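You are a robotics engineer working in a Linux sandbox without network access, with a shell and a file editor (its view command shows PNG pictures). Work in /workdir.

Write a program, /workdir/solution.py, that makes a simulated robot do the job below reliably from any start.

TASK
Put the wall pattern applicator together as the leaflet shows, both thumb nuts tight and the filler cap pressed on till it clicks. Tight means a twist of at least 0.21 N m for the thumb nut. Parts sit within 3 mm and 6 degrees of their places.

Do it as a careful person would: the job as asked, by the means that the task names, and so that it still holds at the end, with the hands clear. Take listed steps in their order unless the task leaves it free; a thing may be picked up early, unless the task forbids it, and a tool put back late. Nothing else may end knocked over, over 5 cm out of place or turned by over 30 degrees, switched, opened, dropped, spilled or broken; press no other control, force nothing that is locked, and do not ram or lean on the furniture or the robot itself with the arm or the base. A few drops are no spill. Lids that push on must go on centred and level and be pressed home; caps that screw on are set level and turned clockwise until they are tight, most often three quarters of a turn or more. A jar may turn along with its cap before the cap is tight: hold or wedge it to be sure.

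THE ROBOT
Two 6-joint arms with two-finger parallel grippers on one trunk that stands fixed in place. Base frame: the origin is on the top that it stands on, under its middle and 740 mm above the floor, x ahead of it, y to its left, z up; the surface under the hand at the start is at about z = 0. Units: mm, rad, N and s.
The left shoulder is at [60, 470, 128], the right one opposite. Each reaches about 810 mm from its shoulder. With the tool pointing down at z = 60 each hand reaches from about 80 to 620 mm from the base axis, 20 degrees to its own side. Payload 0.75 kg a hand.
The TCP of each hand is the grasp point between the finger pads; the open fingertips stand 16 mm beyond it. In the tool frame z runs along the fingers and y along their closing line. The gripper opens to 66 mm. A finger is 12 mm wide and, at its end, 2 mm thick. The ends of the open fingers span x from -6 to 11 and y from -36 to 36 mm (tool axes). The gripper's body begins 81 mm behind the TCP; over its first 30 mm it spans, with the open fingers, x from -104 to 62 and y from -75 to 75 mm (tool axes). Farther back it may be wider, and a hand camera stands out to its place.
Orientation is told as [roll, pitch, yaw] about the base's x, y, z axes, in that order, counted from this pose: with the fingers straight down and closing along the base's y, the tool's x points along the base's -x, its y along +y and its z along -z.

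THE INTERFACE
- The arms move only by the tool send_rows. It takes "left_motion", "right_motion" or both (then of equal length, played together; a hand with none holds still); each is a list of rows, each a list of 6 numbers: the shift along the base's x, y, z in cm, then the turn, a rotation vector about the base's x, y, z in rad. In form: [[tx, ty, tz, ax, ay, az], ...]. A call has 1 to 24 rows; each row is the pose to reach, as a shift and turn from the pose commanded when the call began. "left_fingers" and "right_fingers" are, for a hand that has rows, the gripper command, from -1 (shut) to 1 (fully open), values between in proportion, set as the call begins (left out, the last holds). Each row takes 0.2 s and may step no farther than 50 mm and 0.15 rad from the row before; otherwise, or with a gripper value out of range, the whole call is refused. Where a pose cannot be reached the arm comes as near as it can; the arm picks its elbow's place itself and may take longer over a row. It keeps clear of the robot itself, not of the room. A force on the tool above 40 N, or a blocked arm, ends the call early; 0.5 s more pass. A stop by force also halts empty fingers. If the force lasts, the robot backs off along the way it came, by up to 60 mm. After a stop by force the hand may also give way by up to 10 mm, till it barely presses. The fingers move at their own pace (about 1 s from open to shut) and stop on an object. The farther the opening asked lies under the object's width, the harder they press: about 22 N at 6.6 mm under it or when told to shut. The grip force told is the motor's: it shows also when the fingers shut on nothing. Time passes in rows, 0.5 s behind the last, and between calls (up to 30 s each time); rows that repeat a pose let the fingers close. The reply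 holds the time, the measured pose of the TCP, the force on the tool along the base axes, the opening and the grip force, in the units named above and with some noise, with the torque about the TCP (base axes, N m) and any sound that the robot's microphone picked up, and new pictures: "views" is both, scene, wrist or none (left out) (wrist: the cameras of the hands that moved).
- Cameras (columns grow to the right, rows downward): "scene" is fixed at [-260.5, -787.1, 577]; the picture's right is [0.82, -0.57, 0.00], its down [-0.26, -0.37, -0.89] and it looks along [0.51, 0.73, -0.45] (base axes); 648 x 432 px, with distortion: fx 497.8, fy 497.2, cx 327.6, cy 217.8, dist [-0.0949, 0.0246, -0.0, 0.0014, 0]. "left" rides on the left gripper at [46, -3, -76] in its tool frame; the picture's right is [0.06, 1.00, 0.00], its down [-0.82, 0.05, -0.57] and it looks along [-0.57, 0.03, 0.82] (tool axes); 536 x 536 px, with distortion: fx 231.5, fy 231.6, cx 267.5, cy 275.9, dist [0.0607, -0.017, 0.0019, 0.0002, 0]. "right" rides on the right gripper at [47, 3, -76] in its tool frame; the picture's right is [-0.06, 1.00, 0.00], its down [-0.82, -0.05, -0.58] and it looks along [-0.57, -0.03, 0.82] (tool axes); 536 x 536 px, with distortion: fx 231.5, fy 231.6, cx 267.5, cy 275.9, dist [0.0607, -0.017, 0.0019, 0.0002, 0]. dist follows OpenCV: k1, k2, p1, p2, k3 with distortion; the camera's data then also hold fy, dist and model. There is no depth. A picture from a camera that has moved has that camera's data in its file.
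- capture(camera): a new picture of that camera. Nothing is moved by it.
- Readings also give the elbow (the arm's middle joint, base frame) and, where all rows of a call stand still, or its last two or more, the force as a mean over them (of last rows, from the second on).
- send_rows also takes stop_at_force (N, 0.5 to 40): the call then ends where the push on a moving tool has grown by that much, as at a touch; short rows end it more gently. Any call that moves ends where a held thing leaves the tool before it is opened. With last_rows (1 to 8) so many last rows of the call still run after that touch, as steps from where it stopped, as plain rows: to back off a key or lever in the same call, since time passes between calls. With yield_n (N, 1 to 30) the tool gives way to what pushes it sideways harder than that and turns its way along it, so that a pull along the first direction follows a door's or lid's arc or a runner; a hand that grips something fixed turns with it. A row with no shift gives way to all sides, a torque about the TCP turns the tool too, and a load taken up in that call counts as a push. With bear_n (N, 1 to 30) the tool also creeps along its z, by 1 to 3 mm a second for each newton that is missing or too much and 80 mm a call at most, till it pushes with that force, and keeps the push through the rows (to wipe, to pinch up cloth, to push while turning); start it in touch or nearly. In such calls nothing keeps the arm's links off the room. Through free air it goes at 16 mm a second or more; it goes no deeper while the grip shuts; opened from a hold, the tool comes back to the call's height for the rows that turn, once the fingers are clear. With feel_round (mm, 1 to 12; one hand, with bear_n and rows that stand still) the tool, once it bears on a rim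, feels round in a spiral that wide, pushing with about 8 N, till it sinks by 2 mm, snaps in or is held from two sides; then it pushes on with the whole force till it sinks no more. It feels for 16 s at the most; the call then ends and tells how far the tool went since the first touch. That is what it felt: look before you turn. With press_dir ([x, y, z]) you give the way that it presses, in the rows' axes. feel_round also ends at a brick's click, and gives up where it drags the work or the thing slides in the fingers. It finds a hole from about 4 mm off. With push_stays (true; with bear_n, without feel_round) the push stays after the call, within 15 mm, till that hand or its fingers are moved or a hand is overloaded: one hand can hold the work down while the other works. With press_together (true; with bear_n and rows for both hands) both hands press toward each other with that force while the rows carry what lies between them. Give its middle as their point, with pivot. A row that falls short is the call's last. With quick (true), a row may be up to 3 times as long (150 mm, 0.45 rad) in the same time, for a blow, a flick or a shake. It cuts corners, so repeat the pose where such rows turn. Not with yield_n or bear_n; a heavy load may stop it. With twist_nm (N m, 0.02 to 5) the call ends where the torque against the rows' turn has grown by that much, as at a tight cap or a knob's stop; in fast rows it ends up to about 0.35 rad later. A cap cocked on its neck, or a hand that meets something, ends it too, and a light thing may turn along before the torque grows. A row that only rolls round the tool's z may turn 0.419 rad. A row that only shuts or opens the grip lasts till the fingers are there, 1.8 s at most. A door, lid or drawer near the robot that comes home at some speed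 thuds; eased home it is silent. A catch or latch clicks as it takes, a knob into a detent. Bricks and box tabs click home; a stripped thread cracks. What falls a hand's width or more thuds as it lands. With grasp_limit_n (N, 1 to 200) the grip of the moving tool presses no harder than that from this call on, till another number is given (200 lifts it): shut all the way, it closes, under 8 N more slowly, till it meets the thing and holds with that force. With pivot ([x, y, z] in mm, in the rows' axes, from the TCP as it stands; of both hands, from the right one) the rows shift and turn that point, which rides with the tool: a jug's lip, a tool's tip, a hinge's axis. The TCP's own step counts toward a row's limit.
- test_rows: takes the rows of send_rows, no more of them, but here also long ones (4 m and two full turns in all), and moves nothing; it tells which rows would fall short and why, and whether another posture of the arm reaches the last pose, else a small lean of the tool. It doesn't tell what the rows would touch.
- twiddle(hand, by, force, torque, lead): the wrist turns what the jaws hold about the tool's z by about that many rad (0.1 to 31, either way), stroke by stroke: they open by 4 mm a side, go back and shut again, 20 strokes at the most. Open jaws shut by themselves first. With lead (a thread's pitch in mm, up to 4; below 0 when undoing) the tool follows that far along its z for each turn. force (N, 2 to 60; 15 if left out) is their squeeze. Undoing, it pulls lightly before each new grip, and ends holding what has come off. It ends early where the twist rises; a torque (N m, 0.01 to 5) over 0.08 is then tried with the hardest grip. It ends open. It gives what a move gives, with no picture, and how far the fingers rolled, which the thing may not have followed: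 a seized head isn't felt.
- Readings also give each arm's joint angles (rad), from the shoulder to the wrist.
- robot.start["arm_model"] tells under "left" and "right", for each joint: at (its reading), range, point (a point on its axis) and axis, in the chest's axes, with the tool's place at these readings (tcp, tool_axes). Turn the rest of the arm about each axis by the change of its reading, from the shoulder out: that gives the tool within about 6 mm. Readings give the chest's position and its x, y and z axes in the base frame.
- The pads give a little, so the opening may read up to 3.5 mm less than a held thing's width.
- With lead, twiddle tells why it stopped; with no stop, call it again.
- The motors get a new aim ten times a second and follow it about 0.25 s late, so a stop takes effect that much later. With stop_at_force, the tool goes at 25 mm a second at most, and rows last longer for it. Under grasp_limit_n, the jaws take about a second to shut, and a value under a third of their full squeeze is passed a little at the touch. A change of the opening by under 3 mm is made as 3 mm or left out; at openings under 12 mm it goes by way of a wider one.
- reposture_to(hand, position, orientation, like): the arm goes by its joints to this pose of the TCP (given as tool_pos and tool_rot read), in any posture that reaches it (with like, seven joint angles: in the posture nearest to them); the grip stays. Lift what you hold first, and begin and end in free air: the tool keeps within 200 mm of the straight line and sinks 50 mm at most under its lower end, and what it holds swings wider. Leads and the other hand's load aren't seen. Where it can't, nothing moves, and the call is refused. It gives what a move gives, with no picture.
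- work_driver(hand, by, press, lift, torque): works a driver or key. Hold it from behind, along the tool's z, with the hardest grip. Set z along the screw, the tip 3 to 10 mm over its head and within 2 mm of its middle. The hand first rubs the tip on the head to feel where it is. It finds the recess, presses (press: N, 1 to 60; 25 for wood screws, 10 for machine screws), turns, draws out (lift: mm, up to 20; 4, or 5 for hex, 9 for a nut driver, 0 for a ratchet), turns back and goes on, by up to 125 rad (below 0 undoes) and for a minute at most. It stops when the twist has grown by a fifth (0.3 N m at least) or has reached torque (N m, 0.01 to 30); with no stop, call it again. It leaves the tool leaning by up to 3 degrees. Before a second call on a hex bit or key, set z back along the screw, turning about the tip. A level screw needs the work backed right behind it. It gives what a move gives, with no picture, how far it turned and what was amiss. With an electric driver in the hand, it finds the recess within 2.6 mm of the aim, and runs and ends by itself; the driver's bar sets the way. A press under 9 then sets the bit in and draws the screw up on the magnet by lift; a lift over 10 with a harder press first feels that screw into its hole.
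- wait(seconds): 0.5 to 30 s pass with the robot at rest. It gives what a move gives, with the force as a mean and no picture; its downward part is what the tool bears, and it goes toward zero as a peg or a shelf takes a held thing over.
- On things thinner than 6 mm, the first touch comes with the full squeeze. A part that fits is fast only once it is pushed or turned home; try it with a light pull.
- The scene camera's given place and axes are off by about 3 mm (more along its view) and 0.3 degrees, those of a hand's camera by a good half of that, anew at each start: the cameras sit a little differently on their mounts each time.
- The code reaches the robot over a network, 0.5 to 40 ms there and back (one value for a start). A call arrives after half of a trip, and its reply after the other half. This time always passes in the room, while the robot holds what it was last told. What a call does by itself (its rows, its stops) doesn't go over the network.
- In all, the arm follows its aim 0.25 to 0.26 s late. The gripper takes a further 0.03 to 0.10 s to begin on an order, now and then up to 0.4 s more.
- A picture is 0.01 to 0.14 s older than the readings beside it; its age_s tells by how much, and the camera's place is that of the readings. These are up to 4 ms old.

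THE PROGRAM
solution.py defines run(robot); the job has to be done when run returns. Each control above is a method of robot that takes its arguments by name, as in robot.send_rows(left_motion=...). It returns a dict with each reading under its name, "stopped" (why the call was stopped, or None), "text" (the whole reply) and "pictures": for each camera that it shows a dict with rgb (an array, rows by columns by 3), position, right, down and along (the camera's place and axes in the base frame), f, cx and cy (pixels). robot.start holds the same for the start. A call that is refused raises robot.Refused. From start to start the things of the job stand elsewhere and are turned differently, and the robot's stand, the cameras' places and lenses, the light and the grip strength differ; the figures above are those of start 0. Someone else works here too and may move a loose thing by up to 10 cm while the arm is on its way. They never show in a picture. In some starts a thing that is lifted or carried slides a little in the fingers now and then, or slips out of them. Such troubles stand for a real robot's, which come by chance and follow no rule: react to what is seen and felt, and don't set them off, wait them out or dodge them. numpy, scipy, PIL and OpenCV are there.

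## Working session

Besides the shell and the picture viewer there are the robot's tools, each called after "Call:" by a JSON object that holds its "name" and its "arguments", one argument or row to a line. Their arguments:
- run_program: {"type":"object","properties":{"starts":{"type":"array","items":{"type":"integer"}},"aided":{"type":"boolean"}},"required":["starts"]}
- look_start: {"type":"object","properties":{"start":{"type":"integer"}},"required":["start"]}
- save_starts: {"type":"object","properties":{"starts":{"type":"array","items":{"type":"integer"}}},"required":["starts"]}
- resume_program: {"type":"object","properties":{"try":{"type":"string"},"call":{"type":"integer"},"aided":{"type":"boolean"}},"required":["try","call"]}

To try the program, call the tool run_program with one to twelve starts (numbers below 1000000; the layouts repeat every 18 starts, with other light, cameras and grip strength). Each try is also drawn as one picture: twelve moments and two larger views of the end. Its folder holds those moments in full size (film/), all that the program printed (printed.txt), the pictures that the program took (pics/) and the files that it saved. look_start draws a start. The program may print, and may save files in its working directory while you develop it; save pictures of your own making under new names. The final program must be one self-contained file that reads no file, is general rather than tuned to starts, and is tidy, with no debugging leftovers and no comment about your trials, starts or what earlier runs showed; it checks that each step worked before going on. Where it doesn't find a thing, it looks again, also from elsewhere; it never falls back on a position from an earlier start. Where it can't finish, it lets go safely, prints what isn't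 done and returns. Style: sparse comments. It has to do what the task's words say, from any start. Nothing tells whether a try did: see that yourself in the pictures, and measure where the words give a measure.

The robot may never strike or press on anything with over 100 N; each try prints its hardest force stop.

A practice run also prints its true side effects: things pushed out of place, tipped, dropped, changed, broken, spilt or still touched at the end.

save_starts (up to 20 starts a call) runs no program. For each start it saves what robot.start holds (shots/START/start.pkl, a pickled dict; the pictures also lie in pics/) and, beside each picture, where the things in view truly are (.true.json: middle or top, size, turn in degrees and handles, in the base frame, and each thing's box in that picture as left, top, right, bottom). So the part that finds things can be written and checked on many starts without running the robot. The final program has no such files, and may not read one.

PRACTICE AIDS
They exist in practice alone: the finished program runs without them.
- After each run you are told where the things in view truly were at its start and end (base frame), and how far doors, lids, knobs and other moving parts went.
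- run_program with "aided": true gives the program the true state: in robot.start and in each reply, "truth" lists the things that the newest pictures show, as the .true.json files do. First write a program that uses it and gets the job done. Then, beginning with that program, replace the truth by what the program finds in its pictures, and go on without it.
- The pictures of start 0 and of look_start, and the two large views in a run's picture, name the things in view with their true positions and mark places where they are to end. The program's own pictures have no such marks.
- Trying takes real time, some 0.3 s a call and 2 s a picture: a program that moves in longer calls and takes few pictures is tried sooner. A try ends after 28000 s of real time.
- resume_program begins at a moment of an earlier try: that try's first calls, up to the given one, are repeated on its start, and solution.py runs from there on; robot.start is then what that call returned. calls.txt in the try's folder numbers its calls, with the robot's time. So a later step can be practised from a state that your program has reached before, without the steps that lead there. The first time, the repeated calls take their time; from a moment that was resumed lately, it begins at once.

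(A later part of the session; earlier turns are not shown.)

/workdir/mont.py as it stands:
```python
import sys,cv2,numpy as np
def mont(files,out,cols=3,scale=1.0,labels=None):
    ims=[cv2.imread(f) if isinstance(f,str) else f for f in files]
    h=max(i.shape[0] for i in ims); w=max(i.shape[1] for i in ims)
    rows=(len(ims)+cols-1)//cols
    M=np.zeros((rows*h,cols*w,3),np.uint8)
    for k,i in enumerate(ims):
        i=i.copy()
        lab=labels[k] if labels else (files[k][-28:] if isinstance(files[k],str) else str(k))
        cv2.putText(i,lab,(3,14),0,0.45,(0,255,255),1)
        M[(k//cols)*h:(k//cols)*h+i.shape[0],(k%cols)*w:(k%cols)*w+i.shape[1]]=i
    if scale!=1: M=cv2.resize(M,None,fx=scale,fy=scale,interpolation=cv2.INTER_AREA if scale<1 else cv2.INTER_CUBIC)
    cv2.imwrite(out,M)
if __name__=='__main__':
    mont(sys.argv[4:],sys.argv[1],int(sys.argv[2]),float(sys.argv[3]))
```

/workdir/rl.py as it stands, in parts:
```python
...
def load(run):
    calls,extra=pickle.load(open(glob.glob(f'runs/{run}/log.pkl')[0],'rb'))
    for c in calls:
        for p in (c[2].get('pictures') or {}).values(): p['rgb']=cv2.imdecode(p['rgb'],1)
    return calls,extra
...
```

```bash
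cd /workdir; cat p/7_job2.py p/8_run.py
```

```text
    # ---- handling

    def sight(self, arm, part, tool):
        """Measures the part from two places on the way down to it."""
        sides = ((50, 30), (50, -30), (50, 0)) if part.kind.long else ((0, 60), (0, -60), (50, 0), (-50, 0))
        aside = [shift(z=65) @ tool @ shift(x, y, -back) for back in (15, 60) for x, y in (*sides, (0, 0))]
        above = [shift(z=z) @ tool @ shift(z=-back) for z, back in ((35, 0), (30, 15), (50, 0), (50, 30))]
        self.goal, views = (arm, tool), []

        def masked(M):
            points = apply(inv(M) @ part.pose, part.shape.cloud)
            return hidden(finger_solids(66), arm.mount[:3, 3], points, 2).mean() > 0.3

        for poses, least in (aside, 15), (above, 6):
            poses = [M for M in poses if arm.reaches(M) and room(M, 66, self.things()) > least]
            for M in sorted(poses, key=masked)[:3]:
                with suppress(Trouble):
                    self.travel(arm, M, opening=66)
                    views.append(arm.look())
                    break
        if not views:
            self.doubt(part)
            raise Trouble("there is no room for the hand")
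        blinds = self.blinds(part)
        found = measure(part, views, blinds)
        fits = [fit(part.shape, found.pose, [view], [0.7] * 3 + [0.01] * 3, (3, 2, 1.5), blinds) for view in views]
        scores = [found.score for found in fits]
        trace_log("pick", part, views[-1], found, log(inv(part.pose) @ found.pose))
        trace_log("last", np.array(scores), fits[-1].pose[:3, 3] - found.pose[:3, 3], found.pose[:3, 3], truth_near(apply(found.pose, part.shape.middle)))
        if min(scores) < 0.4 or np.mean(scores) < (0.5 if part.kind is NUT else 0.55):
            self.doubt(part)
            raise Trouble("it is not where it was")
        twins = [turn(a * DEG * Z) for a in range(360)] if part.kind.twins is ROUND else part.kind.twins
        part.pose = min((fits[-1].pose @ twin for twin in twins), key=lambda M: apart(M, part.pose)[1])

    def doubt(self, part):
        part.known = False
        self.letdowns.append((part.kind, part.pose))

    def pick(self, arm, part, hold, offered=False):
        tool, things, table = part.pose @ hold.pose, self.things(part), table_under(part, part.pose)
        self.goal, way = (arm, tool), way_out(tool)
        openings = [44] if offered else [min(66, hold.width + more) for more in (16, 12, 8)]
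        opening = max(openings, key=lambda width: min(4, room(tool, width, things, table)) + width / 20)
        above = min(24, (apply(part.pose, part.shape.cloud) @ way).max() - apply(tool, TIPS) @ way) + 3
        arm.grip(opening)
        self.travel(arm, shift(*max(28, above + 14) * way) @ tool)
        slop = 20 * max(0, 1.2 - arm.q[2]) * arm.reaches(shift(*50 * way) @ tool)  # a stretched arm rests less exactly
        above = 22 if offered else above + slop if slop or opening < hold.width + 16 else 12
        arm.line(shift(*(above + 5) * way) @ tool, 10)
        miss = arm.align(shift(*above * way) @ tool, PADS, 0.8)
        edgewise = hold.width > 40 and part.kind is WIPER  # the thin blade is caught only with the tips on the table
        arm.slide(-(above + miss @ way - 2) * way)

        def lag():
            return (apply(arm.tool(), PADS) - apply(tool, PADS)) @ way

        for _ in range(7):
            if lag() > (-4 if edgewise else 1.2) and not arm.meets(way):
                arm.slide(-(2.5 if edgewise else min(lag(), 2.5)) * way)
        trace_log("down", lag(), arm.force @ way)
        if lag() > 4 and not edgewise:
            raise Trouble("the fingers do not get down to it")
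        if edgewise or arm.meets(way):
            arm.relax()
        arm.grip(0)
        trace_log("gripped", arm.width, 0.0, log(inv(tool) @ arm.tool()), arm.force)
        if not hold.width - 4 < arm.width < hold.width + 2:
            arm.grip(opening)
            self.doubt(part)
            raise Trouble("the grip missed")
        slip = log(shift(*-PADS) @ inv(arm.tool()) @ tool @ shift(*PADS)) * [1, 0, not edgewise, 0, 1, 0]
        arm.load, arm.hold, arm.origin = part, hold, part.pose
        arm.held = shift(*PADS) @ exp(slip) @ shift(*-PADS) @ inv(hold.pose)

    def see_load(self, arm, view):
        """Measures how the part sits in the fingers, where it may have slid; returns how well it is recognised."""
        part, across, up = arm.load, view.tool[:3, 1], way_out(view.tool)
        pads = shift(*apply(view.tool, (2, 0, 11)))
        pads[:3, :3] = np.c_[np.cross(across, up), across, up]
        options = dict(blinds=moved(FRAME.solids, self.frame), axes=pads)
        guess = view.tool @ arm.held
        found = fit(part.shape, guess, [view], [0.4, 0.2, 0.4, 0.006, 0.015, 0.006], (3, 2, 1.5), **options)
        lengthwise = [(0.9, [0], 0.04), (0.65, range(-55, 56, 5), 0.08)]
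        for enough, aside, swing in lengthwise if part.kind.long else [(0.8, [-2.5, 0, 2.5], 0.07)]:
            if found.score < enough:
                slides = [pads @ shift(x, 0, z) @ turn(k * swing * Y) @ inv(pads) @ guess
                          for x in aside for z in (2, 0, -2.5, -5) for k in (-1, 0, 1)]
                doubt = [0.3 * len(aside), 0.2, 1.5, 0.006, 0.04, 0.006]
                other = best_fit(part.shape, slides, [view], doubt, **options)
                trace_log("slide?", part, view, other, log(inv(pads) @ other.pose @ inv(guess) @ pads))
                if other.score > found.score + 0.09 + len(aside) / 200 and other.count > 0.8 * found.count:
                    found = other
        trace_log("load", part, view, found, log(inv(pads) @ found.pose @ inv(guess) @ pads))
        arm.held, part.pose = inv(view.tool) @ found.pose, found.pose
        return found.score

    def see_frame(self, view):
        found = fit(FRAME, self.frame, [view], [1.5, 1.5, 1.5, 0.004, 0.004, 0.004], blinds=self.blinds(FRAME),
                    axes=placed(np.eye(4), view.tool[:3, 3]))
        trace_log("frame", None, view, found, log(inv(view.tool) @ found.pose @ inv(self.frame) @ view.tool))
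        return found.pose

    def release(self, arm, gap):
        arm.load = None
        for _ in range(2):
            with suppress(Trouble):
                arm.grip(max(arm.width, arm.hold.width + gap))
                return arm.withdraw(30)

    def let_down(self, arm, ground):
        """Lowers the load until something bears it, at that level or below, and lets go."""
        part = arm.load
        for _ in range(160):
            before = part.pose[2, 3]
            arm.slide(-2.5 * Z)
            bottom = apply(part.pose, part.shape.cloud)[:, 2].min()
            if bottom < -7 or before - part.pose[2, 3] < 1.2 and (bottom < ground or arm.force[2] > 14):
                trace_log("put", bottom, arm.force)
                arm.relax()
                return self.release(arm, 12)
        raise Trouble("nothing bears it")

    def put_down(self, arm, pose):
        part = arm.load
        self.goal = arm, pose @ inv(arm.held)
        self.travel(arm, shift(z=20) @ pose @ inv(arm.held))
        self.see_load(arm, arm.look())
        arm.line(shift(z=8) @ pose @ inv(arm.held), 10)
        self.let_down(arm, apply(pose, part.shape.cloud)[:, 2].min() + 4)
        part.pose = placed(pose, (*part.pose[:2, 3], pose[2, 3]))

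    def hand_over(self, giver, pose, taker, hold):
        part = giver.load
        self.goal = giver, pose @ inv(giver.held)
        self.travel(giver, pose @ inv(giver.held))
        self.see_load(giver, giver.look())
        tool = part.pose @ hold.pose
        self.goal = taker, tool
        self.travel(taker, tool @ shift(30, 0, -90), opening=66)
        views = [taker.look()]
        taker.line(tool @ shift(z=-35))
        views.append(taker.look())
        guesses = [part.pose @ shift(x, y, z) for x, y, z in itertools.product((-4, 0, 4), (-4, 0, 4), (-2, 2))]
        found = best_fit(part.shape, guesses, views, [4, 4, 2, 0.03, 0.1, 0.03], axes=part.pose @ shift(z=30),
                         blinds=moved(finger_solids(giver.width), giver.tool()))
        trace_log("offered", part, views[-1], found, log(inv(part.pose) @ found.pose))
        trace_log("true", part.middle, truth_near(part.middle))
        if found.score > 0.5:
            part.pose = found.pose
        self.pick(taker, part, hold, offered=True)
        giver.load = taker.origin = None
        giver.grip(66)
        giver.withdraw(60, -giver.tool()[:3, 2])
        taker.withdraw(30)

    def fetch(self, part, seat):
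        """Takes the part in a grip that suits its seat; returns the arm and the seat as turned for that grip."""
        puts = self.moves(part.kind.grips, [self.frame @ seat @ twin for twin in part.kind.twins])
        sighted, relays, daring = [], 0, self.daring
        for _ in range(16):
            if not part.known:
                self.seek(part)
            for self.daring in range(daring, 5, 2):
                move, put = self.plan(part, puts, relays)
                if move:
                    break
            if move is None and sighted:
                self.doubt(part)
                raise Trouble("there is no way to hold it")
            arm, tool = (move.arm, part.pose @ move.hold.pose) if move else self.overlook(part)
            trace_log("plan", part.kind.name, move is put, arm.side, tool[2, :3], *([move.cost, move.end[:3, 3], move.end[2, :3]] if move else []))
            gaps = [apart(M, tool) if other is arm else (np.inf, 0) for other, M in sighted]
            if not gaps or gaps[-1][0] > 25 or gaps[-1][1] > 0.6:
                before = part.pose
                self.sight(arm, part, tool)
                sighted.append((arm, tool))
                # what is measured depends a little on the posture, so a move that comes up again is kept
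                again = len(gaps) > 2 or any(distance < 50 and angle < 0.2 for distance, angle in gaps[:-1])
                if not (move and again and apart(before, part.pose)[1] < 0.25):
                    continue
            self.pick(arm, part, move.hold)
            arm.withdraw(25)
            if put is None:
                self.put_down(arm, move.end)
                sighted, relays = [], relays + 1
                continue
            if put is not move:
                self.hand_over(arm, move.end, put.arm, put.hold)
            return put.arm, inv(self.frame) @ put.end
        raise Trouble("there is no way to bring it")

    # ---- putting parts in

    def line_up(self, arm, seat):
        """Brings the load above its seat and returns that seat as seen from there."""
        height = arm.load.kind.entry
        self.goal = arm, self.frame @ seat @ inv(arm.held)
        self.travel(arm, shift(z=height + 14) @ self.frame @ seat @ inv(arm.held))
        view = arm.look()
        if self.see_load(arm, view) < 0.5 - 0.1 * self.daring or apart(inv(arm.held), arm.hold.pose)[0] > 15:
            raise Trouble("it does not sit right in the fingers")
        goal = self.see_frame(view) @ seat
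        arm.line(shift(z=height + 7) @ goal @ inv(arm.held), 10)
        return goal

    def insert(self, arm, seat):
        """Gets the load started in its seat and returns where that seat is."""
        part, entry = arm.load, arm.load.kind.entry

        def entered():
            trace_log("entered", log(inv(goal) @ part.pose) * [1, 1, 1, 57, 57, 57], arm.force)
            off = (inv(goal) @ part.pose)[:3, 3]
            return arm.clicked or off[2] < entry - 2.8 and norm(off[:2]) < 7

        arm.clicked = False
        step = 3.5 if part.kind in ROLLERS else 1.3
        for k, offset in enumerate([(0, 0), (0, 0), (0, step), (0, -step), (1.3, 0), (-1.3, 0)]):
            if k % 4 == 0:
                goal = self.line_up(arm, seat)
            miss = arm.align(goal @ shift(*offset, entry + 2.5) @ inv(arm.held), arm.held[:3, 3],
                             angle=min(0.02, 0.5 / part.shape.radius))
            trace_log("aligned", miss, log(inv(goal) @ part.pose)[3:] / DEG)
            arm.slide(-(7.5 + miss[2]) * Z)
            if entered():
                return goal
            arm.lower(3)
            if entered():
                return goal
            if part.kind in (WIPER, BAR) or k in (1, 5) and part.kind not in ROLLERS:
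                arm.send([arm.command] * 2, bear_n=6, feel_round=4, press_dir=[0, 0, -1])
                trace_log("felt", log(inv(goal) @ part.pose) * [1, 1, 1, 57, 57, 57], arm.force, say(arm))
                if entered():
                    return goal
            arm.line(shift(z=entry + 7) @ goal @ inv(arm.held), 10)
        raise Trouble("it does not go in")

    def rub(self, arm, goal, sway):
        """Moves the load to and fro along its length, so that an end that rests on the frame drops in."""
        start = shift(z=-2) @ goal @ inv(arm.held)
        path = [arm.solve(shift(*k * sway / 3 * goal[:3, 1]) @ start, 0.07)
                for k in (0, 1, 2, 3, 3, 1, -1, -2, -3, -3, -1, 0, 0)]
        arm.follow([arm.q if q is None else q for q in path])
        trace_log("rubbed", log(inv(goal) @ arm.load.pose) * [1, 1, 1, 57, 57, 57], arm.force)

    def sink(self, arm, goal):
        part = arm.load

        def height():
            return part.pose[2, 3] - goal[2, 3] - part.kind.loose

        arm.lower(height())
        trace_log("sunk", log(inv(goal) @ part.pose) * [1, 1, 1, 57, 57, 57], arm.force)
        if part.kind in ROLLERS:
            self.rub(arm, goal, 3)
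        for _ in range(2):
            if height() > 1.5:
                arm.lower(3)
                trace_log("more", log(inv(goal) @ part.pose) * [1, 1, 1, 57, 57, 57], arm.force)
        if height() > 2.5 and part.kind in (*ROLLERS, WIPER):
            self.rub(arm, goal, 7)
        arm.relax()

    def screw_down(self, arm, seat, goal):
        """Runs the nut down its stud stroke by stroke until it meets the bar, then tightens it."""
        nut, turned, stops = arm.load, 0, 0
        arm.lower(5)
        arm.load, nut.pose = None, goal
        while turned < 56 and stops < 3:
            start, met = arm.q[5], False
            try:
                arm.roll(2.7 - SIDE[arm.side] * start, 0.4 if turned < 27 else 0.23, twist_nm=0.12)
            except Trouble:
                met = True
            turned, stops = turned + max(1, abs(arm.q[5] - start)), stops + met
            nut.fast = turned > 6
            trace_log("stroke", turned, apply(inv(goal) @ arm.tool(), TIPS), arm.width, met, arm.stopped)
            if met or turned < 6:
                arm.relax()
            for torque in (0.3, 0.3, 0.28, 0.25) if met else ():
                self.regrip(arm, nut, seat, goal, -1.0, 0)
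                tight = arm.tighten(torque)
                trace_log("tight", torque, say(arm), apply(inv(goal) @ arm.tool(), TIPS), truth_near(nut.middle))
                if tight:
                    return
            self.regrip(arm, nut, seat, goal, -2.7, 2)
        nut.fast = stops > 0
        raise Trouble("the nut does not get tight" if nut.fast else "the nut does not take the thread")

    def regrip(self, arm, nut, seat, goal, wrist, within):
        """Lets go of the nut, winds the wrist back to that angle and grips it again, upright and centred."""
        width, centre = arm.hold.width, goal[:3, 3] + 24 * Z
        for _ in range(3):
            with suppress(Trouble):
                if arm.width < width + 8:
                    arm.grip(width + 12)
                astray = norm(arm.tool()[:3, 3] - centre) > 5
                if astray:
                    arm.withdraw(25)
                arm.roll(wrist - SIDE[arm.side] * arm.q[5], 0.4, opening=width + 12)
                upright = placed(turn(np.cross(arm.tool()[:3, 2], -Z)) @ arm.tool(), centre)
                for z in (20, 4) if astray else ():
                    arm.line(shift(z=z) @ upright, 10)
                if astray or norm((apply(arm.tool(), TIPS) - centre)[:2]) > within:
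                    arm.align(upright, PADS, 0.7)
                arm.grip(0)
                if arm.width > width - 4:
                    return
            self.release(arm, 12)
            self.locate(arm, nut, seat)
        raise Trouble("the fingers do not get hold of the nut")

    def press_home(self, arm, cap, seat):
        """Presses on the middle of the cap with the shut fingertips until it clicks."""
        for _ in range(4):
            if arm.clicked:
                break
            self.locate(arm, cap, seat)
            top = apply(cap.pose, (0, 0, 16))
            tool = min((placed(outward(heading(arm, top), tilt * DEG), top) @ shift(*-FINGER[1])
                        for tilt in (15, 25, 35, 45)), key=lambda M: strain(arm, M) or np.inf)
            self.travel(arm, shift(z=20) @ tool, opening=0)
            with suppress(Trouble):
                arm.align(shift(z=5) @ tool, FINGER[1])
                arm.slide(-7 * Z)
                while not arm.clicked and arm.force[2] < 37 and apply(arm.tool(), FINGER[1])[2] > top[2] - 9:
                    arm.play([arm.aim() + arm.spring(FINGER[1], -4 * Z)] * 3)
                    trace_log("press", apply(arm.tool(), FINGER[1]) - top, arm.force, say(arm))
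            with suppress(Trouble):
                arm.relax()
                arm.withdraw(35)
                arm.grip(66)
        cap.fast = arm.clicked
        if not cap.fast:
            raise Trouble("the cap does not click")

    def locate(self, arm, part, seat, within=12.0):
        """Looks, if need be from several sides, at a part in its seat; tells whether it is down within so many mm."""
        start, views, cloud = arm.tool(), [], part.shape.cloud
        blinds = self.blinds(part)
        tip = 0.07 * Y * (part.kind is WIPER) + 0.05 * X * (part.kind in ROLLERS)
        for aside in 0, 45, -45:
            if aside:
                with suppress(Trouble):
                    self.travel(arm, shift(z=30) @ start @ shift(30 * part.kind.long, aside), opening=66)
            views.append(arm.look())
            if not aside:
                goal = self.see_frame(views[0]) @ seat
            guesses = [goal @ shift(z=z + 8) @ turn(k * tip) @ shift(z=-8)
                       for z in (0, 3, 6, 9) for k in ((0, -1, 1) if tip.any() else (0,))]
            found = best_fit(part.shape, guesses, views, [0.6, 0.6, 4, 0.03, 0.03, 0.02], blinds=blinds)
            height = (apply(found.pose, cloud) - apply(goal, cloud))[:, 2].max()
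            trace_log("seen", part, views[-1], found, log(inv(goal) @ found.pose))
            if found.score > (0.7 if part.kind is WIPER and not aside else 0.5) and -4 < height < within:
                break
        trace_log("truth", truth_near(apply(goal, part.shape.middle)))
        part.pose = found.pose
        if found.score < 0.45:
            part.known = part.fast = False
            raise Trouble("it is not at its place")
        return height < within

    def seat(self, part, seat):
        arm, seat = self.fetch(part, seat)
        goal = self.insert(arm, seat)
        if part.kind is NUT:
            self.screw_down(arm, seat, goal)
        else:
            with suppress(Trouble):
                self.sink(arm, goal)
        self.release(arm, 6)
        if part.kind is CAP:
            self.press_home(arm, part, seat)
        if not self.locate(arm, part, seat, 6 if part.kind.long else 3.5):
            raise Trouble("it is not all the way down")
        part.pose, part.seated = self.frame @ seat, True

    def mount(self, kind, seat):
        """Puts a part of that kind into the seat, trying again after a mishap."""
        point, self.snags = apply(self.frame @ seat, (0, 0, 0)), []
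        for attempt in range(12):
            loose = [part for part in self.parts if part.kind is kind and not part.seated]
            part = min(loose, key=lambda part: (part.known, norm(part.middle - point) if part.known else 0))
            self.daring = min(4, max(0, attempt - 1))
            try:
                return self.seat(part, seat)
            except Trouble:
                trace_log("TROUBLE", kind.name, __import__("sys").exception())
                if attempt == 11 or part.fast:
                    raise
                self.snags.append(self.goal)
                self.empty_hands()

    def empty_hands(self):
        """Backs the hands out and sets down what they hold."""
        for arm in sorted(self.arms, key=lambda arm: arm.load is not None):
            with suppress(Trouble):
                if not arm.parked:
                    arm.relax()
                    if not arm.load:
                        arm.grip(min(66, arm.width + 8))
                    if self.gap(arm, arm.tool(), self.things(arm.load)) < 15:
                        arm.withdraw(35)
            if arm.load:
                self.set_aside(arm)

    def set_aside(self, arm):
        """Sets the load down on free table, else where it came from, else right below."""
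        part = arm.load
        rest = max(part.kind.rests, key=lambda M: -(M @ inv(arm.held))[2, 2] + 0.3 * M[2, 2])
        free, back = [M @ rest for M in self.places(part, rest)], [] if arm.origin is None else [arm.origin]
        for poses in (back, free) if part.kind in ROLLERS else (free, back):
            for move in self.some(part, (move for move in self.moves([arm.hold], poses) if move.arm is arm), 2):
                with suppress(Trouble):
                    if arm.load:
                        self.put_down(arm, move.end)
        if arm.load:
            part.known = False
            with suppress(Trouble):
                self.let_down(arm, 4)
        if arm.load:
            raise Trouble("there is nowhere to set it down")


def run(robot):
    job, done = Job(robot), 0
    try:
        job.prepare()
        for kind, seat in STEPS:
            job.mount(kind, seat)
            done += 1
    except Trouble as trouble:
        print(f"Stopped: {trouble}. Not done:", ", ".join(kind.name for kind, _ in STEPS[done:]))
        with suppress(Trouble):
            job.empty_hands()
    for arm in job.arms:
        if job.frame is not None:
            with suppress(Trouble):
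                job.park(arm)
```

```bash
cd /workdir; ls runs | tail -12; cat runs/036_start1004/calls.txt; cat runs/036_start1004/printed.txt; python3 - <<'E'
import pickle
s=pickle.load(open('shots/1004/start.pkl','rb'))
for k,v in s.items():
    if k not in('pictures','arm_model','text'): print(k,v)
E
cat p/5_plan.py
```

```text
035_start301
035_start304
036_start1002
036_start1003
036_start1004
036_start1005
036_start1006
036_start1007
036_start1008
036_start1009
036_start1011
036_start1014
1 5.5 s send_rows
2 6.3 s send_rows
3 7.0 s send_rows
Stopped: stopped in row 22 (left hand): the arm was blocked; the commanded pose is now the measured one. Not done: bearing block, bearing block, bearing block, bearing block, bearing block, bearing block, sponge roller, pattern roller, scoop roller, wiper, keeper bar, keeper bar, thumb nut, thumb nut, filler cap
Traceback (most recent call last):
  File "solution.py", line 2030, in run
    job.prepare()
    ~~~~~~~~~~~^^
  File "solution.py", line 1314, in prepare
    arm.swing(arm.solve(rest_pose(arm)), opening=66)
    ~~~~~~~~~^^^^^^^^^^^^^^^^^^^^^^^^^^^^^^^^^^^^^^^
  File "solution.py", line 293, in swing
    self.follow(self.arc(self.q, q), **options)
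    ~~~~~~~~~~~^^^^^^^^^^^^^^^^^^^^^^^^^^^^^^^^
  File "solution.py", line 260, in follow
    self.play(aims, **options)
    ~~~~~~~~~^^^^^^^^^^^^^^^^^
  File "solution.py", line 244, in play
    self.send(poses[k:k + 24], **options)
    ~~~~~~~~~^^^^^^^^^^^^^^^^^^^^^^^^^^^^
  File "solution.py", line 229, in send
    raise Trouble(self.stopped or "the arm fell short")
<run_path>.Trouble: stopped in row 22 (left hand): the arm was blocked; the commanded pose is now the measured one

During handling of the above exception, another exception occurred:

Traceback (most recent call last):
  File "solution.py", line 2037, in run
    job.empty_hands()
    ~~~~~~~~~~~~~~~^^
  File "solution.py", line 2004, in empty_hands
    if self.gap(arm, arm.tool(), self.things(arm.load)) < 15:
       ~~~~~~~~^^^^^^^^^^^^^^^^^^^^^^^^^^^^^^^^^^^^^^^^
  File "solution.py", line 1431, in gap
    least = min(15, room(tool, arm.width, things))
                    ~~~~^^^^^^^^^^^^^^^^^^^^^^^^^
  File "solution.py", line 1076, in room
    if norm(apply(M, shape.middle) - wrist) < shape.radius + 175:
            ~~~~~^^^^^^^^^^^^^^^^^
  File "solution.py", line 60, in apply
    return np.asarray(points, float) @ M[:3, :3].T + M[:3, 3]
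                                       ~^^^^^^^^
TypeError: 'NoneType' object is not subscriptable
stopped None
t 0.0
left_tool_pos [287.8, -0.7, 226.1]
left_tool_rot [0.021, 0.011, -0.007]
left_contact_force [0.4, 0.2, -0.7]
left_moment [0.02, 0.03, -0.04]
left_gripper_width 66.0
left_gripper_force 0.2
left_joint angles [1.121, 0.878, 0.0, 0.164, 0.0, 2.124, 1.112]
left_elbow [177.1, 227.9, 273.7]
right_tool_pos [273.4, -225.2, 313.2]
right_tool_rot [-0.012, 0.012, 0.004]
right_contact_force [-0.2, -0.6, 0.2]
right_moment [0.01, 0.02, 0.0]
right_gripper_width 66.0
right_gripper_force 0.0
right_joint angles [0.853, -0.066, 0.0, 1.361, 0.002, 1.864, 0.85]
right_elbow [85.7, -439.8, 430.9]
chest position [-0.0, -0.0, 128.0]
chest axes [[1.0, 0.0004, 0.0], [-0.0004, 1.0, 0.0], [0.0, 0.0, 1.0]]


# ---------------------------------------------------------------- parts and ways to hold them

Hold = namedtuple("Hold", "pose width cost")
Patch = namedtuple("Patch", "tint length width level")
HALVES = [np.eye(4), turn(math.pi * Z)]
ROUND = [turn(a * DEG * Z) for a in range(0, 360, 30)]
UPRIGHT = (-54, -47, *range(-40, 41, 10), 47, 54)
AROUND, DIAMETERS = [side + tilt for side in (-90, 0, 90, 180) for tilt in UPRIGHT], range(0, 180, 15)


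def holds(centre, width, spins, reach, tilts=UPRIGHT, leans=(0,), ahead=2.0, cost=0.0):
    """Tool poses in a part's axes; the fingertips pass the centre by reach."""
    return [Hold(shift(*centre) @ turn(lean * DEG * Y) @ turn((spin + flip) * DEG * Z) @ DOWN @ turn(tilt * DEG * Y)
                 @ shift(-ahead, 0, reach - 16.6), width, cost)
            for lean in leans for spin in spins for flip in (0, 180) for tilt in tilts]


class Kind:
    """A sort of thing: how it looks from above, how it can lie, how it is held to go in and otherwise."""

    def __init__(self, name, shape, patch, turns=((0, 0, 0),), propped=(), lifts=(0,), twins=HALVES, grips=(),
                 others=(), askew=0, entry=0, loose=1):
        self.name, self.shape, self.patch, self.lifts, self.twins = name, shape, patch, lifts, twins
        self.grips, self.holds = list(grips), [*grips, *others]
        self.entry, self.loose = entry, loose  # it enters its seat so far and is let go so far above it
        self.long = patch.length > patch.width
        extent = np.ptp(shape.cloud, axis=0)
        self.lengthwise = turn((extent[1] > 2 * extent[0]) * math.pi / 2 * Z)
        self.rests, self.propped = [self.settled(angles) for angles in turns], [self.settled(a) for a in propped]
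        tips = [(0, 0, 0)] + [s * askew * DEG * axis for axis in (X, Y) for s in (-1, 1) if askew]
        self.landings = [(rest, self.grounded(turn(tip) @ rest))  # set down askew, it falls into its rest
                         for rest, angles in zip(self.rests, turns) if sum(angles) % 90 == 0 for tip in tips]

    def settled(self, angles):
        return self.grounded(turn(np.multiply(angles, DEG)) @ self.lengthwise)

    def grounded(self, M):
        """The pose with that orientation that touches the table at the origin."""
        return shift(*-apply(M, self.shape.middle)[:2], -apply(M, self.shape.cloud)[:, 2].min()) @ M

    @cached_property
    def stances(self):
        """The poses to try at a patch of its tint."""
        poses, yaws = [], (-2, 0, 2, 178, 180, 182) if self.long else range(0, 360, 10)
        for rest, yaw in itertools.product(self.rests + self.propped, yaws):
            M = turn(yaw * DEG * Z) @ rest
            if all(apart(M @ twin, other)[1] > 0.01 for twin in self.twins for other in poses):
                poses.append(M)
        return poses


def roller(name, tint, radius, end):
    return Kind(name, roller_shape(radius, end), Patch(tint, 149, 48, 35), propped=[(0, 7, 0), (0, 14, 0)],
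                lifts=(15, 0), entry=14, loose=2, grips=holds((0, 0, 0), 50, [90], 3, leans=(-27, -20, 0, 20, 27)))


BLOCK = Kind("bearing block", block_shape(), Patch("pale", 20, 20, 14),
             [(0, 0, 0), (90, 0, 0), (0, 90, 0), (180, 0, 0)], askew=20, entry=12, loose=3,
             grips=holds((0, 0, 13), 14, [0], 3),
             others=holds((0, 0, 10), 14, [0], 3, AROUND, cost=1) + holds((0, 0, 12), 20, [90], 2, AROUND, cost=1.5))
SPONGE, PATTERN, SCOOP = ROLLERS = [roller("sponge roller", "yellow", 25.15, 73.8),
                                    roller("pattern roller", "red", 25.15, 74.4),
                                    roller("scoop roller", "blue", 25.6, 73.6)]
WIPER = Kind("wiper", wiper_shape(), Patch("pale", 212, 33, 5), [(0, 0, 0), (82, 0, 0), (180, 0, 0)], entry=15.5,
             grips=[hold for y in (0, -25, 25) for hold in holds((0, y, 39), 12, [90], 5, cost=abs(y) / 40)],
             others=[hold for y in (-35, 0, 35) for s in (-1, 1) for a, reach in ((0, 2.7), (20, 1.1), (35, 0))
                     for hold in holds((-1.5 * s, y, 22.5), 45.5, [90], reach, {a, -a}, [86 * s], 3.5, 1 + a / 20)])
BAR = Kind("keeper bar", bar_shape(), Patch("pale", 136, 20, 10), [(0, 0, 0), (90, 0, 0)], [(25, 0, 0)], (0, 8),
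           askew=52, entry=20, grips=holds((0, 0, 7), 20, [0], 5) + holds((0, 0, 7), 20, [0], 2, cost=1.5),
           others=[hold._replace(pose=shift(z=5) @ turn(s * 90 * DEG * X) @ hold.pose)
                   for s in (-1, 1) for hold in holds((0, 0, 5), 10, [0], 3, cost=1)])
NUT = Kind("thumb nut", nut_shape(), Patch("yellow", 28, 28, 14), [(0, 0, 0), (40, 0, 0), (90, 0, 0), (180, 0, 0)],
           askew=20, twins=ROUND, entry=10, grips=holds((0, 0, 10), 28, DIAMETERS, 6, [0], ahead=0),
           others=holds((0, 0, 10), 28, DIAMETERS, 5) + holds((0, 0, 9), 28, DIAMETERS, 2, AROUND, cost=1.5))
CAP = Kind("filler cap", cap_shape(), Patch("orange", 28, 28, 14), [(0, 0, 0), (90, 0, 0), (180, 0, 0)],
           askew=20, twins=ROUND, entry=8, loose=2, grips=holds((0, 0, 10), 28, DIAMETERS, 5),
           others=holds((0, 0, 8), 28, DIAMETERS, 2, AROUND, cost=1.5))
STAND, FULL_STAND = (Kind("wiper stand", stand_shape(full), Patch("wood", 236, 28, 14)) for full in (False, True))


class Part:
    def __init__(self, kind, pose=None):
        self.kind, self.shape, self.pose = kind, kind.shape, pose
        self.last = None  # where it was found at first, or last held
        self.known, self.seated, self.fast = pose is not None, False, False

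    @property
    def middle(self):
        return apply(self.pose, self.shape.middle)

    def meets(self, other):
        points = apply(inv(other.pose) @ self.pose, np.r_[self.shape.cloud, [self.shape.middle]])
        return norm(self.middle - other.middle) < 14 or clearance(other.shape.solids, points) < -4.5

    def could_rest(self, work):
        """Whether the table or a piece of the work bears it and it is not sunk into anything."""
        def depth(things, points):
            return -min(clearance(shape.solids, apply(inv(M), points)) for shape, M in things)

        cloud, (x, y, _) = apply(self.pose, self.shape.cloud), self.middle
        bottom = cloud[:, 2].min()
        underside = cloud if self.kind.long else np.array([(x, y, bottom)])
        borne = bottom < max(self.kind.lifts) + 9 or depth(work, underside - 9 * Z) > -1.5
        return borne and -30 < x < 750 and depth(ROBOT[:1] + work, cloud) < 8


def surroundings():
    """The leaflet that leans beyond the frame's handle, and the jig, in the frame's axes."""
    shape = Shape(1)
    for k in range(9):
        shape.box((215 + 22 * k, 22, 0), (237 + 22 * k, 458, 30 * k + 35), grain=20)
    shape.box((-101, -135, 0), (153, 135, 6), grain=8)
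    for x, s in itertools.product((-101, 112), (-1, 1)):
        shape.box((x, s * 94, 0), (x + 41, s * 135, 22), grain=4)
    return shape


def trunk(margin):
    """The robot's trunk, a mast that leans backwards."""
    shape = Shape(1)
    shape.barrel((0, 0, 0), 52 + margin, 40 + margin)
    for z in range(0, 440, 40):
        shape.barrel((min(0, 0.37 * (95 - z)), 0, z), 29 + margin, 40)
    return shape


def body():
    """The robot's trunk and the feet of its arms."""
    shape = trunk(0)
    for side, (radius, height) in itertools.product(SIDE, ((105, 25), (78, 87), (63, 170))):
        shape.barrel((*shoulder(side)[:2], 0), radius, height)
    return shape


def guard():
    """The space round its trunk and its arms' feet that the robot keeps its hands out of."""
    shape = trunk(6)
    for side, (z, radius, height) in itertools.product(SIDE, ((0, 109, 25), (30, 119, 57))):
        shape.barrel((*shoulder(side)[:2], z), radius, height)
    return shape


def hand():
    shape = Shape(1)
    for box in *PALM, ((-16, -45, -25), (17, 45, 17)), ((-27, -55, -75), (25, 55, -25)):
        shape.box(*box, grain=12)
    return shape


SURROUNDINGS, GUARD, OTHER_HAND = surroundings(), guard(), hand()
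ROBOT = [(body(), np.eye(4)), (GUARD, np.eye(4))]
FINGER_POINTS = np.array([FINGER[a] + t * (FINGER[b] - FINGER[a]) for t in np.linspace(0, 1, 9)
                          for a, b in ((0, 1), (2, 3), (2, 4), (3, 5), (0, 6), (1, 7))])


def room(tool, opening, things, table=0.0):
    """The hand's least distance from the things and from a table at that level."""
    fingers = FINGER_POINTS + opening / 2 * Y
    points = apply(tool, np.r_[fingers, fingers * [1, -1, 1], PALM_CORNERS])
    least = points[:, 2].min() - table
    solids, wrist = finger_solids(opening) + PALM_SOLIDS, apply(tool, -100 * Z)
    for shape, M in things:
        if norm(apply(M, shape.middle) - wrist) < shape.radius + 175:
            cloud = apply(inv(tool) @ M, shape.cloud)
            cloud = cloud[(np.abs(cloud[:, :2]) < 125).all(1) & (cloud[:, 2] < 36)]
            if len(cloud):
                least = min(least, clearance(solids, cloud), clearance(shape.solids, apply(inv(M), points)))
    return least


def passable(tool, opening, things, table, least):
    return all(room(shift(*up * way_out(tool)) @ tool, opening, things, table) > least for up in (0, 12, 30))


def table_under(part, pose):
    """The lowest level that the fingers may come to at this part; they may brush the table beside a long one."""
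    return min(0, apply(pose, part.shape.cloud)[:, 2].min()) - 3 * part.kind.long


def workable(tool):
    return tool[2, 2] < -0.55 and abs(tool[2, 1]) < 0.65


def strain(arm, tool):
    """How awkward it is for the arm to work at this pose; None where it cannot."""
    low = arm.solve(tool, -0.04)
    if low is None or not sound(arm.side, low) or arm.solve(shift(z=30) @ tool, -0.02) is None:
        return None
    margin = np.minimum(low - LOW, HIGH - low)
    gap = room(forward(arm.side, low), 36, ROBOT[1:], -np.inf) if norm(tool[:2, 3]) < 135 else np.inf
    return ((0.12 / (margin + 0.05)).clip(0.25).sum() - 1.5 + (low[5] / 2.5) ** 2 + 6 * max(0, 1.2 - low[2]) ** 2
            + 3.5 * (1 + tool[2, 2]) + 0.25 * max(0, 12 - gap))
```

View /workdir/runs/036_start1004/film.png

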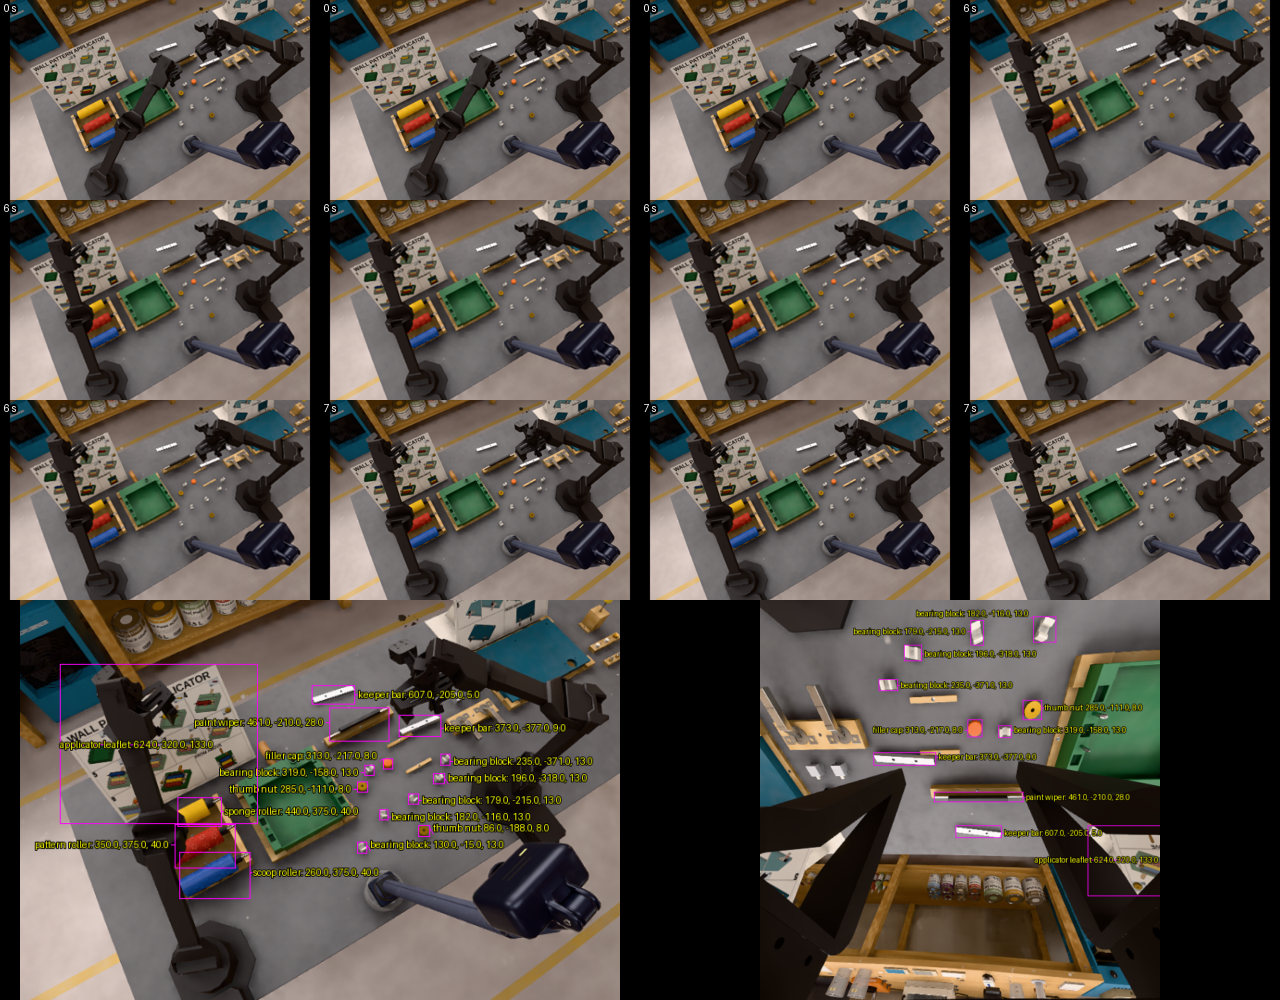

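```bash
cd /workdir; ls shots | wc -l; python3 - <<'E'
import pickle,glob
for f in sorted(glob.glob('shots/*/start.pkl'), key=lambda f:int(f.split('/')[1])):
    s=pickle.load(open(f,'rb'))
    print(f.split('/')[1], int(f.split('/')[1])%18, s['left_tool_pos'], s['left_joint angles'], s['right_tool_pos'], s['right_joint angles'])
print(s['arm_model']['left'])
E
grep -rn "reposture" --include=*.py . | grep -v "^./p_v" | head; ls runs/036_start1003; ls runs/036_start1003/pics | wc -l; cat runs/036_start1003/printed.txt
```

```text
19
0 0 [347.6, 57.8, 226.5] [0.962, 0.607, 0.0, 0.674, 0.002, 1.885, 0.953] [355.8, -293.7, 259.1] [0.536, -0.033, 0.0, 1.508, 0.002, 1.686, 0.534]
1 1 [286.6, 25.1, 226.6] [1.1, 0.585, 0.0, 0.71, 0.002, 1.869, 1.091] [324.7, -263.5, 278.0] [0.661, -0.054, 0.0, 1.468, 0.002, 1.749, 0.658]
2 2 [287.3, 1.0, 226.6] [1.119, 0.803, 0.0, 0.307, 0.002, 2.054, 1.112] [313.0, -278.5, 331.3] [0.649, -0.073, 0.0, 1.306, -0.002, 1.927, 0.644]
3 3 [346.5, 64.1, 226.8] [0.956, 0.569, 0.0, 0.738, 0.0, 1.859, 0.949] [272.2, -227.0, 311.9] [0.852, -0.073, 0.0, 1.374, 0.0, 1.861, 0.85]
4 4 [337.0, 105.1, 227.7] [0.922, 0.377, 0.0, 1.052, 0.0, 1.735, 0.916] [334.0, -250.5, 229.7] [0.674, -0.016, 0.0, 1.585, 0.002, 1.592, 0.67]
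5 5 [312.4, 166.5, 268.3] [0.876, 0.15, 0.0, 1.244, 0.002, 1.768, 0.873] [319.1, -150.1, 266.0] [0.89, 0.211, 0.0, 1.168, 0.002, 1.784, 0.883]
6 6 [331.0, 124.8, 257.6] [0.906, 0.316, 0.0, 1.044, 0.0, 1.803, 0.901] [312.6, -164.2, 278.5] [0.88, 0.161, 0.0, 1.196, 0.003, 1.803, 0.871]
7 7 [348.6, 230.8, 228.8] [0.693, 0.066, 0.0, 1.487, 0.0, 1.609, 0.689] [277.6, -76.2, 260.0] [1.065, 0.367, 0.0, 0.96, 0.002, 1.836, 1.058]
8 8 [280.3, 69.6, 270.9] [1.068, 0.421, 0.0, 0.836, 0.0, 1.909, 1.061] [292.7, -198.6, 292.3] [0.86, 0.028, 0.0, 1.321, 0.003, 1.808, 0.853]
9 9 [287.8, -0.5, 228.2] [1.121, 0.841, 0.0, 0.23, 0.0, 2.091, 1.112] [336.3, -412.9, 268.6] [0.204, -0.236, 0.0, 1.691, 0.0, 1.705, 0.202]
10 10 [350.1, 41.0, 226.4] [0.976, 0.745, 0.0, 0.422, 0.002, 2.0, 0.969] [407.2, -330.0, 229.1] [0.384, 0.061, 0.0, 1.492, -0.002, 1.606, 0.379]
11 11 [310.9, 168.9, 228.8] [0.874, 0.124, 0.0, 1.412, 0.002, 1.625, 0.871] [338.4, -97.5, 227.7] [0.929, 0.405, 0.0, 1.009, 0.002, 1.751, 0.92]
12 12 [326.5, 134.1, 228.5] [0.901, 0.258, 0.0, 1.227, 0.0, 1.677, 0.894] [363.5, -204.0, 228.6] [0.719, 0.166, 0.0, 1.358, 0.0, 1.641, 0.712]
13 13 [339.9, 94.1, 227.3] [0.929, 0.422, 0.0, 0.983, 0.003, 1.761, 0.923] [355.9, -216.8, 229.0] [0.707, 0.117, 0.0, 1.422, 0.002, 1.625, 0.702]
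14 14 [350.7, 35.8, 226.1] [0.981, 0.829, 0.0, 0.26, 0.0, 2.075, 0.974] [272.5, -226.4, 314.0] [0.853, -0.072, 0.0, 1.365, 0.002, 1.866, 0.85]
15 15 [346.1, 66.1, 226.9] [0.953, 0.559, 0.0, 0.757, 0.002, 1.85, 0.946] [355.9, -217.1, 229.1] [0.707, 0.113, 0.0, 1.424, 0.002, 1.623, 0.7]
16 16 [297.9, 191.2, 302.8] [0.864, 0.073, 0.0, 1.229, 0.0, 1.859, 0.859] [277.0, -77.1, 257.2] [1.066, 0.361, 0.0, 0.977, 0.002, 1.827, 1.058]
17 17 [351.2, 34.5, 224.1] [0.981, 0.855, 0.0, 0.216, 0.0, 2.096, 0.976] [373.0, -272.1, 228.8] [0.564, 0.051, 0.0, 1.506, -0.002, 1.607, 0.557]
1004 14 [287.8, -0.7, 226.1] [1.121, 0.878, 0.0, 0.164, 0.0, 2.124, 1.112] [273.4, -225.2, 313.2] [0.853, -0.066, 0.0, 1.361, 0.002, 1.864, 0.85]
{'at': [1.1198, 0.87738, 0.0, 0.16336, 0.00052, 2.12372, 1.11177], 'range': [[-3.05433, 3.05433], [-1.81514, 1.22173], [0.0, 0.0], [0.03491, 3.10669], [-3.05433, 3.05433], [-1.8326, 2.19911], [-3.05433, 3.05433]], 'point': [[60.0, 470.0, -48.0], [60.0, 470.0, 0.0], [60.0, 470.0, 0.0], [177.2, 228.1, 146.0], [252.4, 72.8, 247.1], [290.0, -4.9, 297.6], [288.9, -2.7, 192.9]], 'axis': [[0.0, 0.0, -1.0], [0.9, 0.4359, 0.0], [0.0, 0.0, 0.0], [0.9, 0.4359, 0.0], [-0.3761, 0.7765, -0.5055], [0.9001, 0.4357, -0.0005], [0.0105, -0.0205, 0.9997]], 'slides': [False, False, False, False, False, False, False], 'tcp': [288.0, -0.8, 97.9], 'tool_axes': [[-0.9999, 0.0073, 0.0098], [0.0075, 0.9998, 0.0205], [-0.0097, 0.0205, -0.9997]]}
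calls.txt
film
film.png
pics
printed.txt
solution.py
272
Stopped: the fingers do not get down to it. Not done: keeper bar, thumb nut, thumb nut, filler cap
```

View /workdir/runs/036_start1003/film.png

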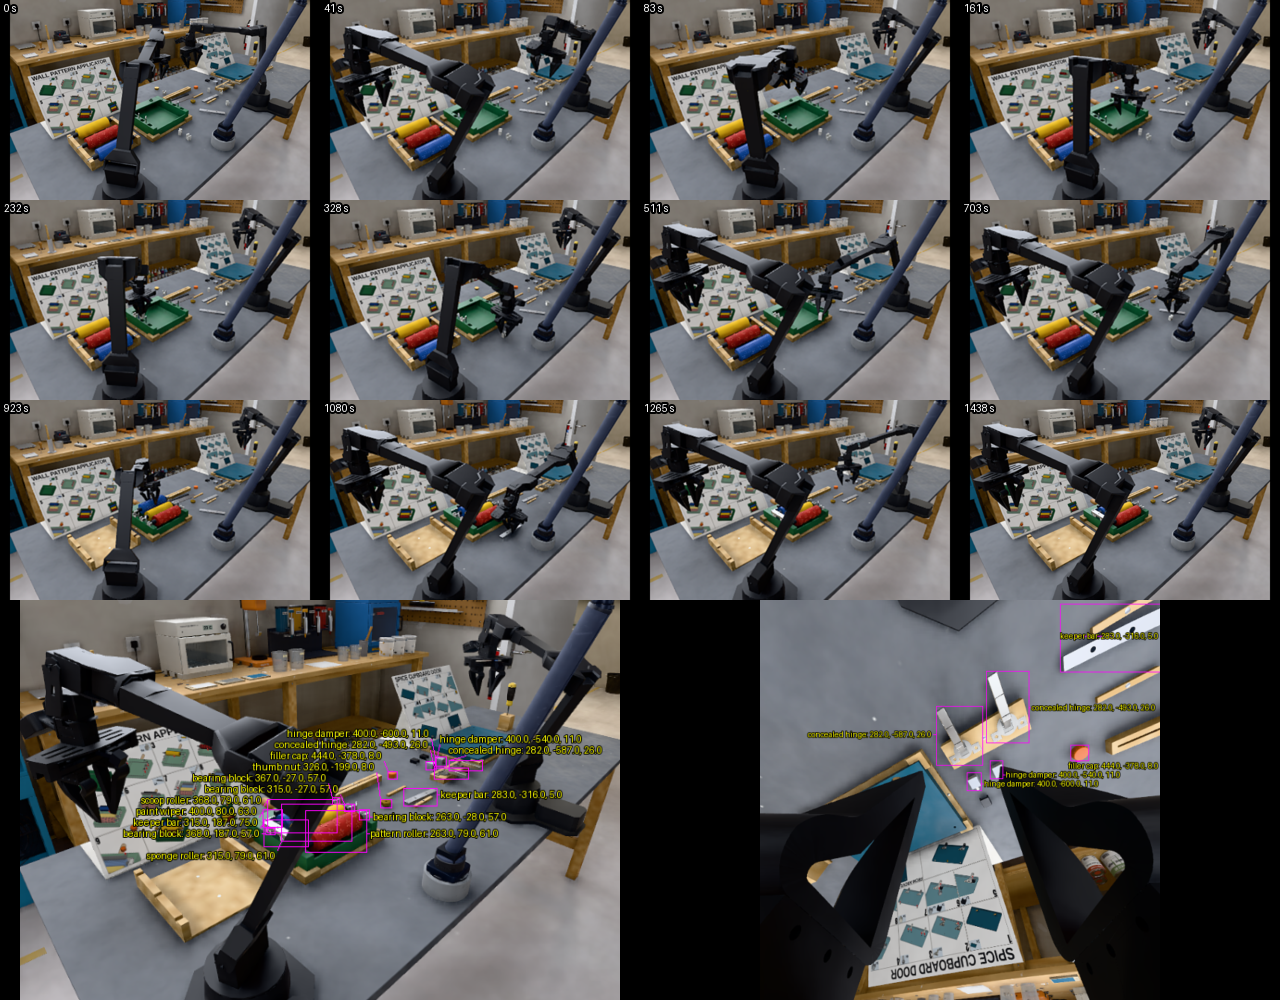

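```bash
cd /workdir; ls runs/036_start1003/pics | grep png | tail -30 | tr '\n' ' '; python3 mont.py v/a.png 3 0.9 $(ls runs/036_start1003/pics/*.png | tail -22 | head -6); tail -120 runs/036_start1003/calls.txt | awk '{printf "%s:%s:%s ", $1,$2,substr($4,1,4)}'
```

```text
599_right.png 609_right.png 623_left.png 625_left.png 638_left.png 652_left.png 656_right.png 658_right.png 670_right.png 672_right.png 683_right.png 686_right.png 699_right.png 701_right.png 713_right.png 715_right.png 728_right.png 730_right.png 742_right.png 744_right.png 755_right.png 757_right.png 768_right.png 770_right.png 783_right.png 785_right.png 798_right.png 800_right.png 814_right.png 816_right.png 652:1231.2:send 653:1233.7:send 654:1235.5:send 655:1236.3:send 656:1237.2:send 657:1239.0:send 658:1243.1:send 659:1243.2:capt 660:1244.7:send 661:1244.8:capt 662:1246.5:send 663:1247.9:send 664:1249.2:send 665:1251.8:send 666:1254.3:send 667:1256.0:send 668:1256.7:send 669:1257.7:send 670:1259.4:send 671:1265.2:send 672:1269.2:send 673:1269.2:capt 674:1270.7:send 675:1270.8:capt 676:1273.0:send 677:1274.3:send 678:1275.7:send 679:1278.2:send 680:1280.7:send 681:1283.2:send 682:1285.2:send 683:1285.9:send 684:1286.8:send 685:1288.6:send 686:1290.5:send 687:1290.6:capt 688:1292.1:send 689:1292.2:capt 690:1294.5:send 691:1295.9:send 692:1297.2:send 693:1299.8:send 694:1302.3:send 695:1304.0:send 696:1304.7:send 697:1305.9:send 698:1307.6:send 699:1309.8:send 700:1309.8:capt 701:1311.6:send 702:1311.6:capt 703:1313.8:send 704:1315.2:send 705:1316.5:send 706:1319.0:send 707:1321.5:send 708:1323.5:send 709:1324.2:send 710:1325.1:send 711:1326.9:send 712:1328.9:send 713:1328.9:capt 714:1330.8:send 715:1330.9:capt 716:1333.0:send 717:1334.4:send 718:1335.7:send 719:1338.2:send 720:1340.8:send 721:1342.5:send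 722:1343.2:send 723:1344.2:send 724:1345.9:send 725:1351.7:send 726:1355.7:send 727:1355.7:capt 728:1357.5:send 729:1357.5:capt 730:1359.7:send 731:1361.0:send 732:1362.3:send 733:1364.9:send 734:1367.4:send 735:1369.9:send 736:1371.8:send 737:1372.6:send 738:1373.5:send 739:1375.2:send 740:1381.1:send 741:1384.8:send 742:1384.8:capt 743:1386.4:send 744:1386.4:capt 745:1388.6:send 746:1390.0:send 747:1391.3:send 748:1393.8:send 749:1396.3:send 750:1398.9:send 751:1400.6:send 752:1401.3:send 753:1402.3:send 754:1404.0:send 755:1409.8:send 756:1413.5:send 757:1413.6:capt 758:1415.2:send 759:1415.2:capt 760:1417.4:send 761:1418.7:send 762:1420.0:send 763:1422.6:send 764:1425.1:send 765:1426.8:send 766:1428.2:send 767:1428.9:send 768:1429.8:send 769:1431.5:send 770:1436.9:send 771:1438.2:send 
```

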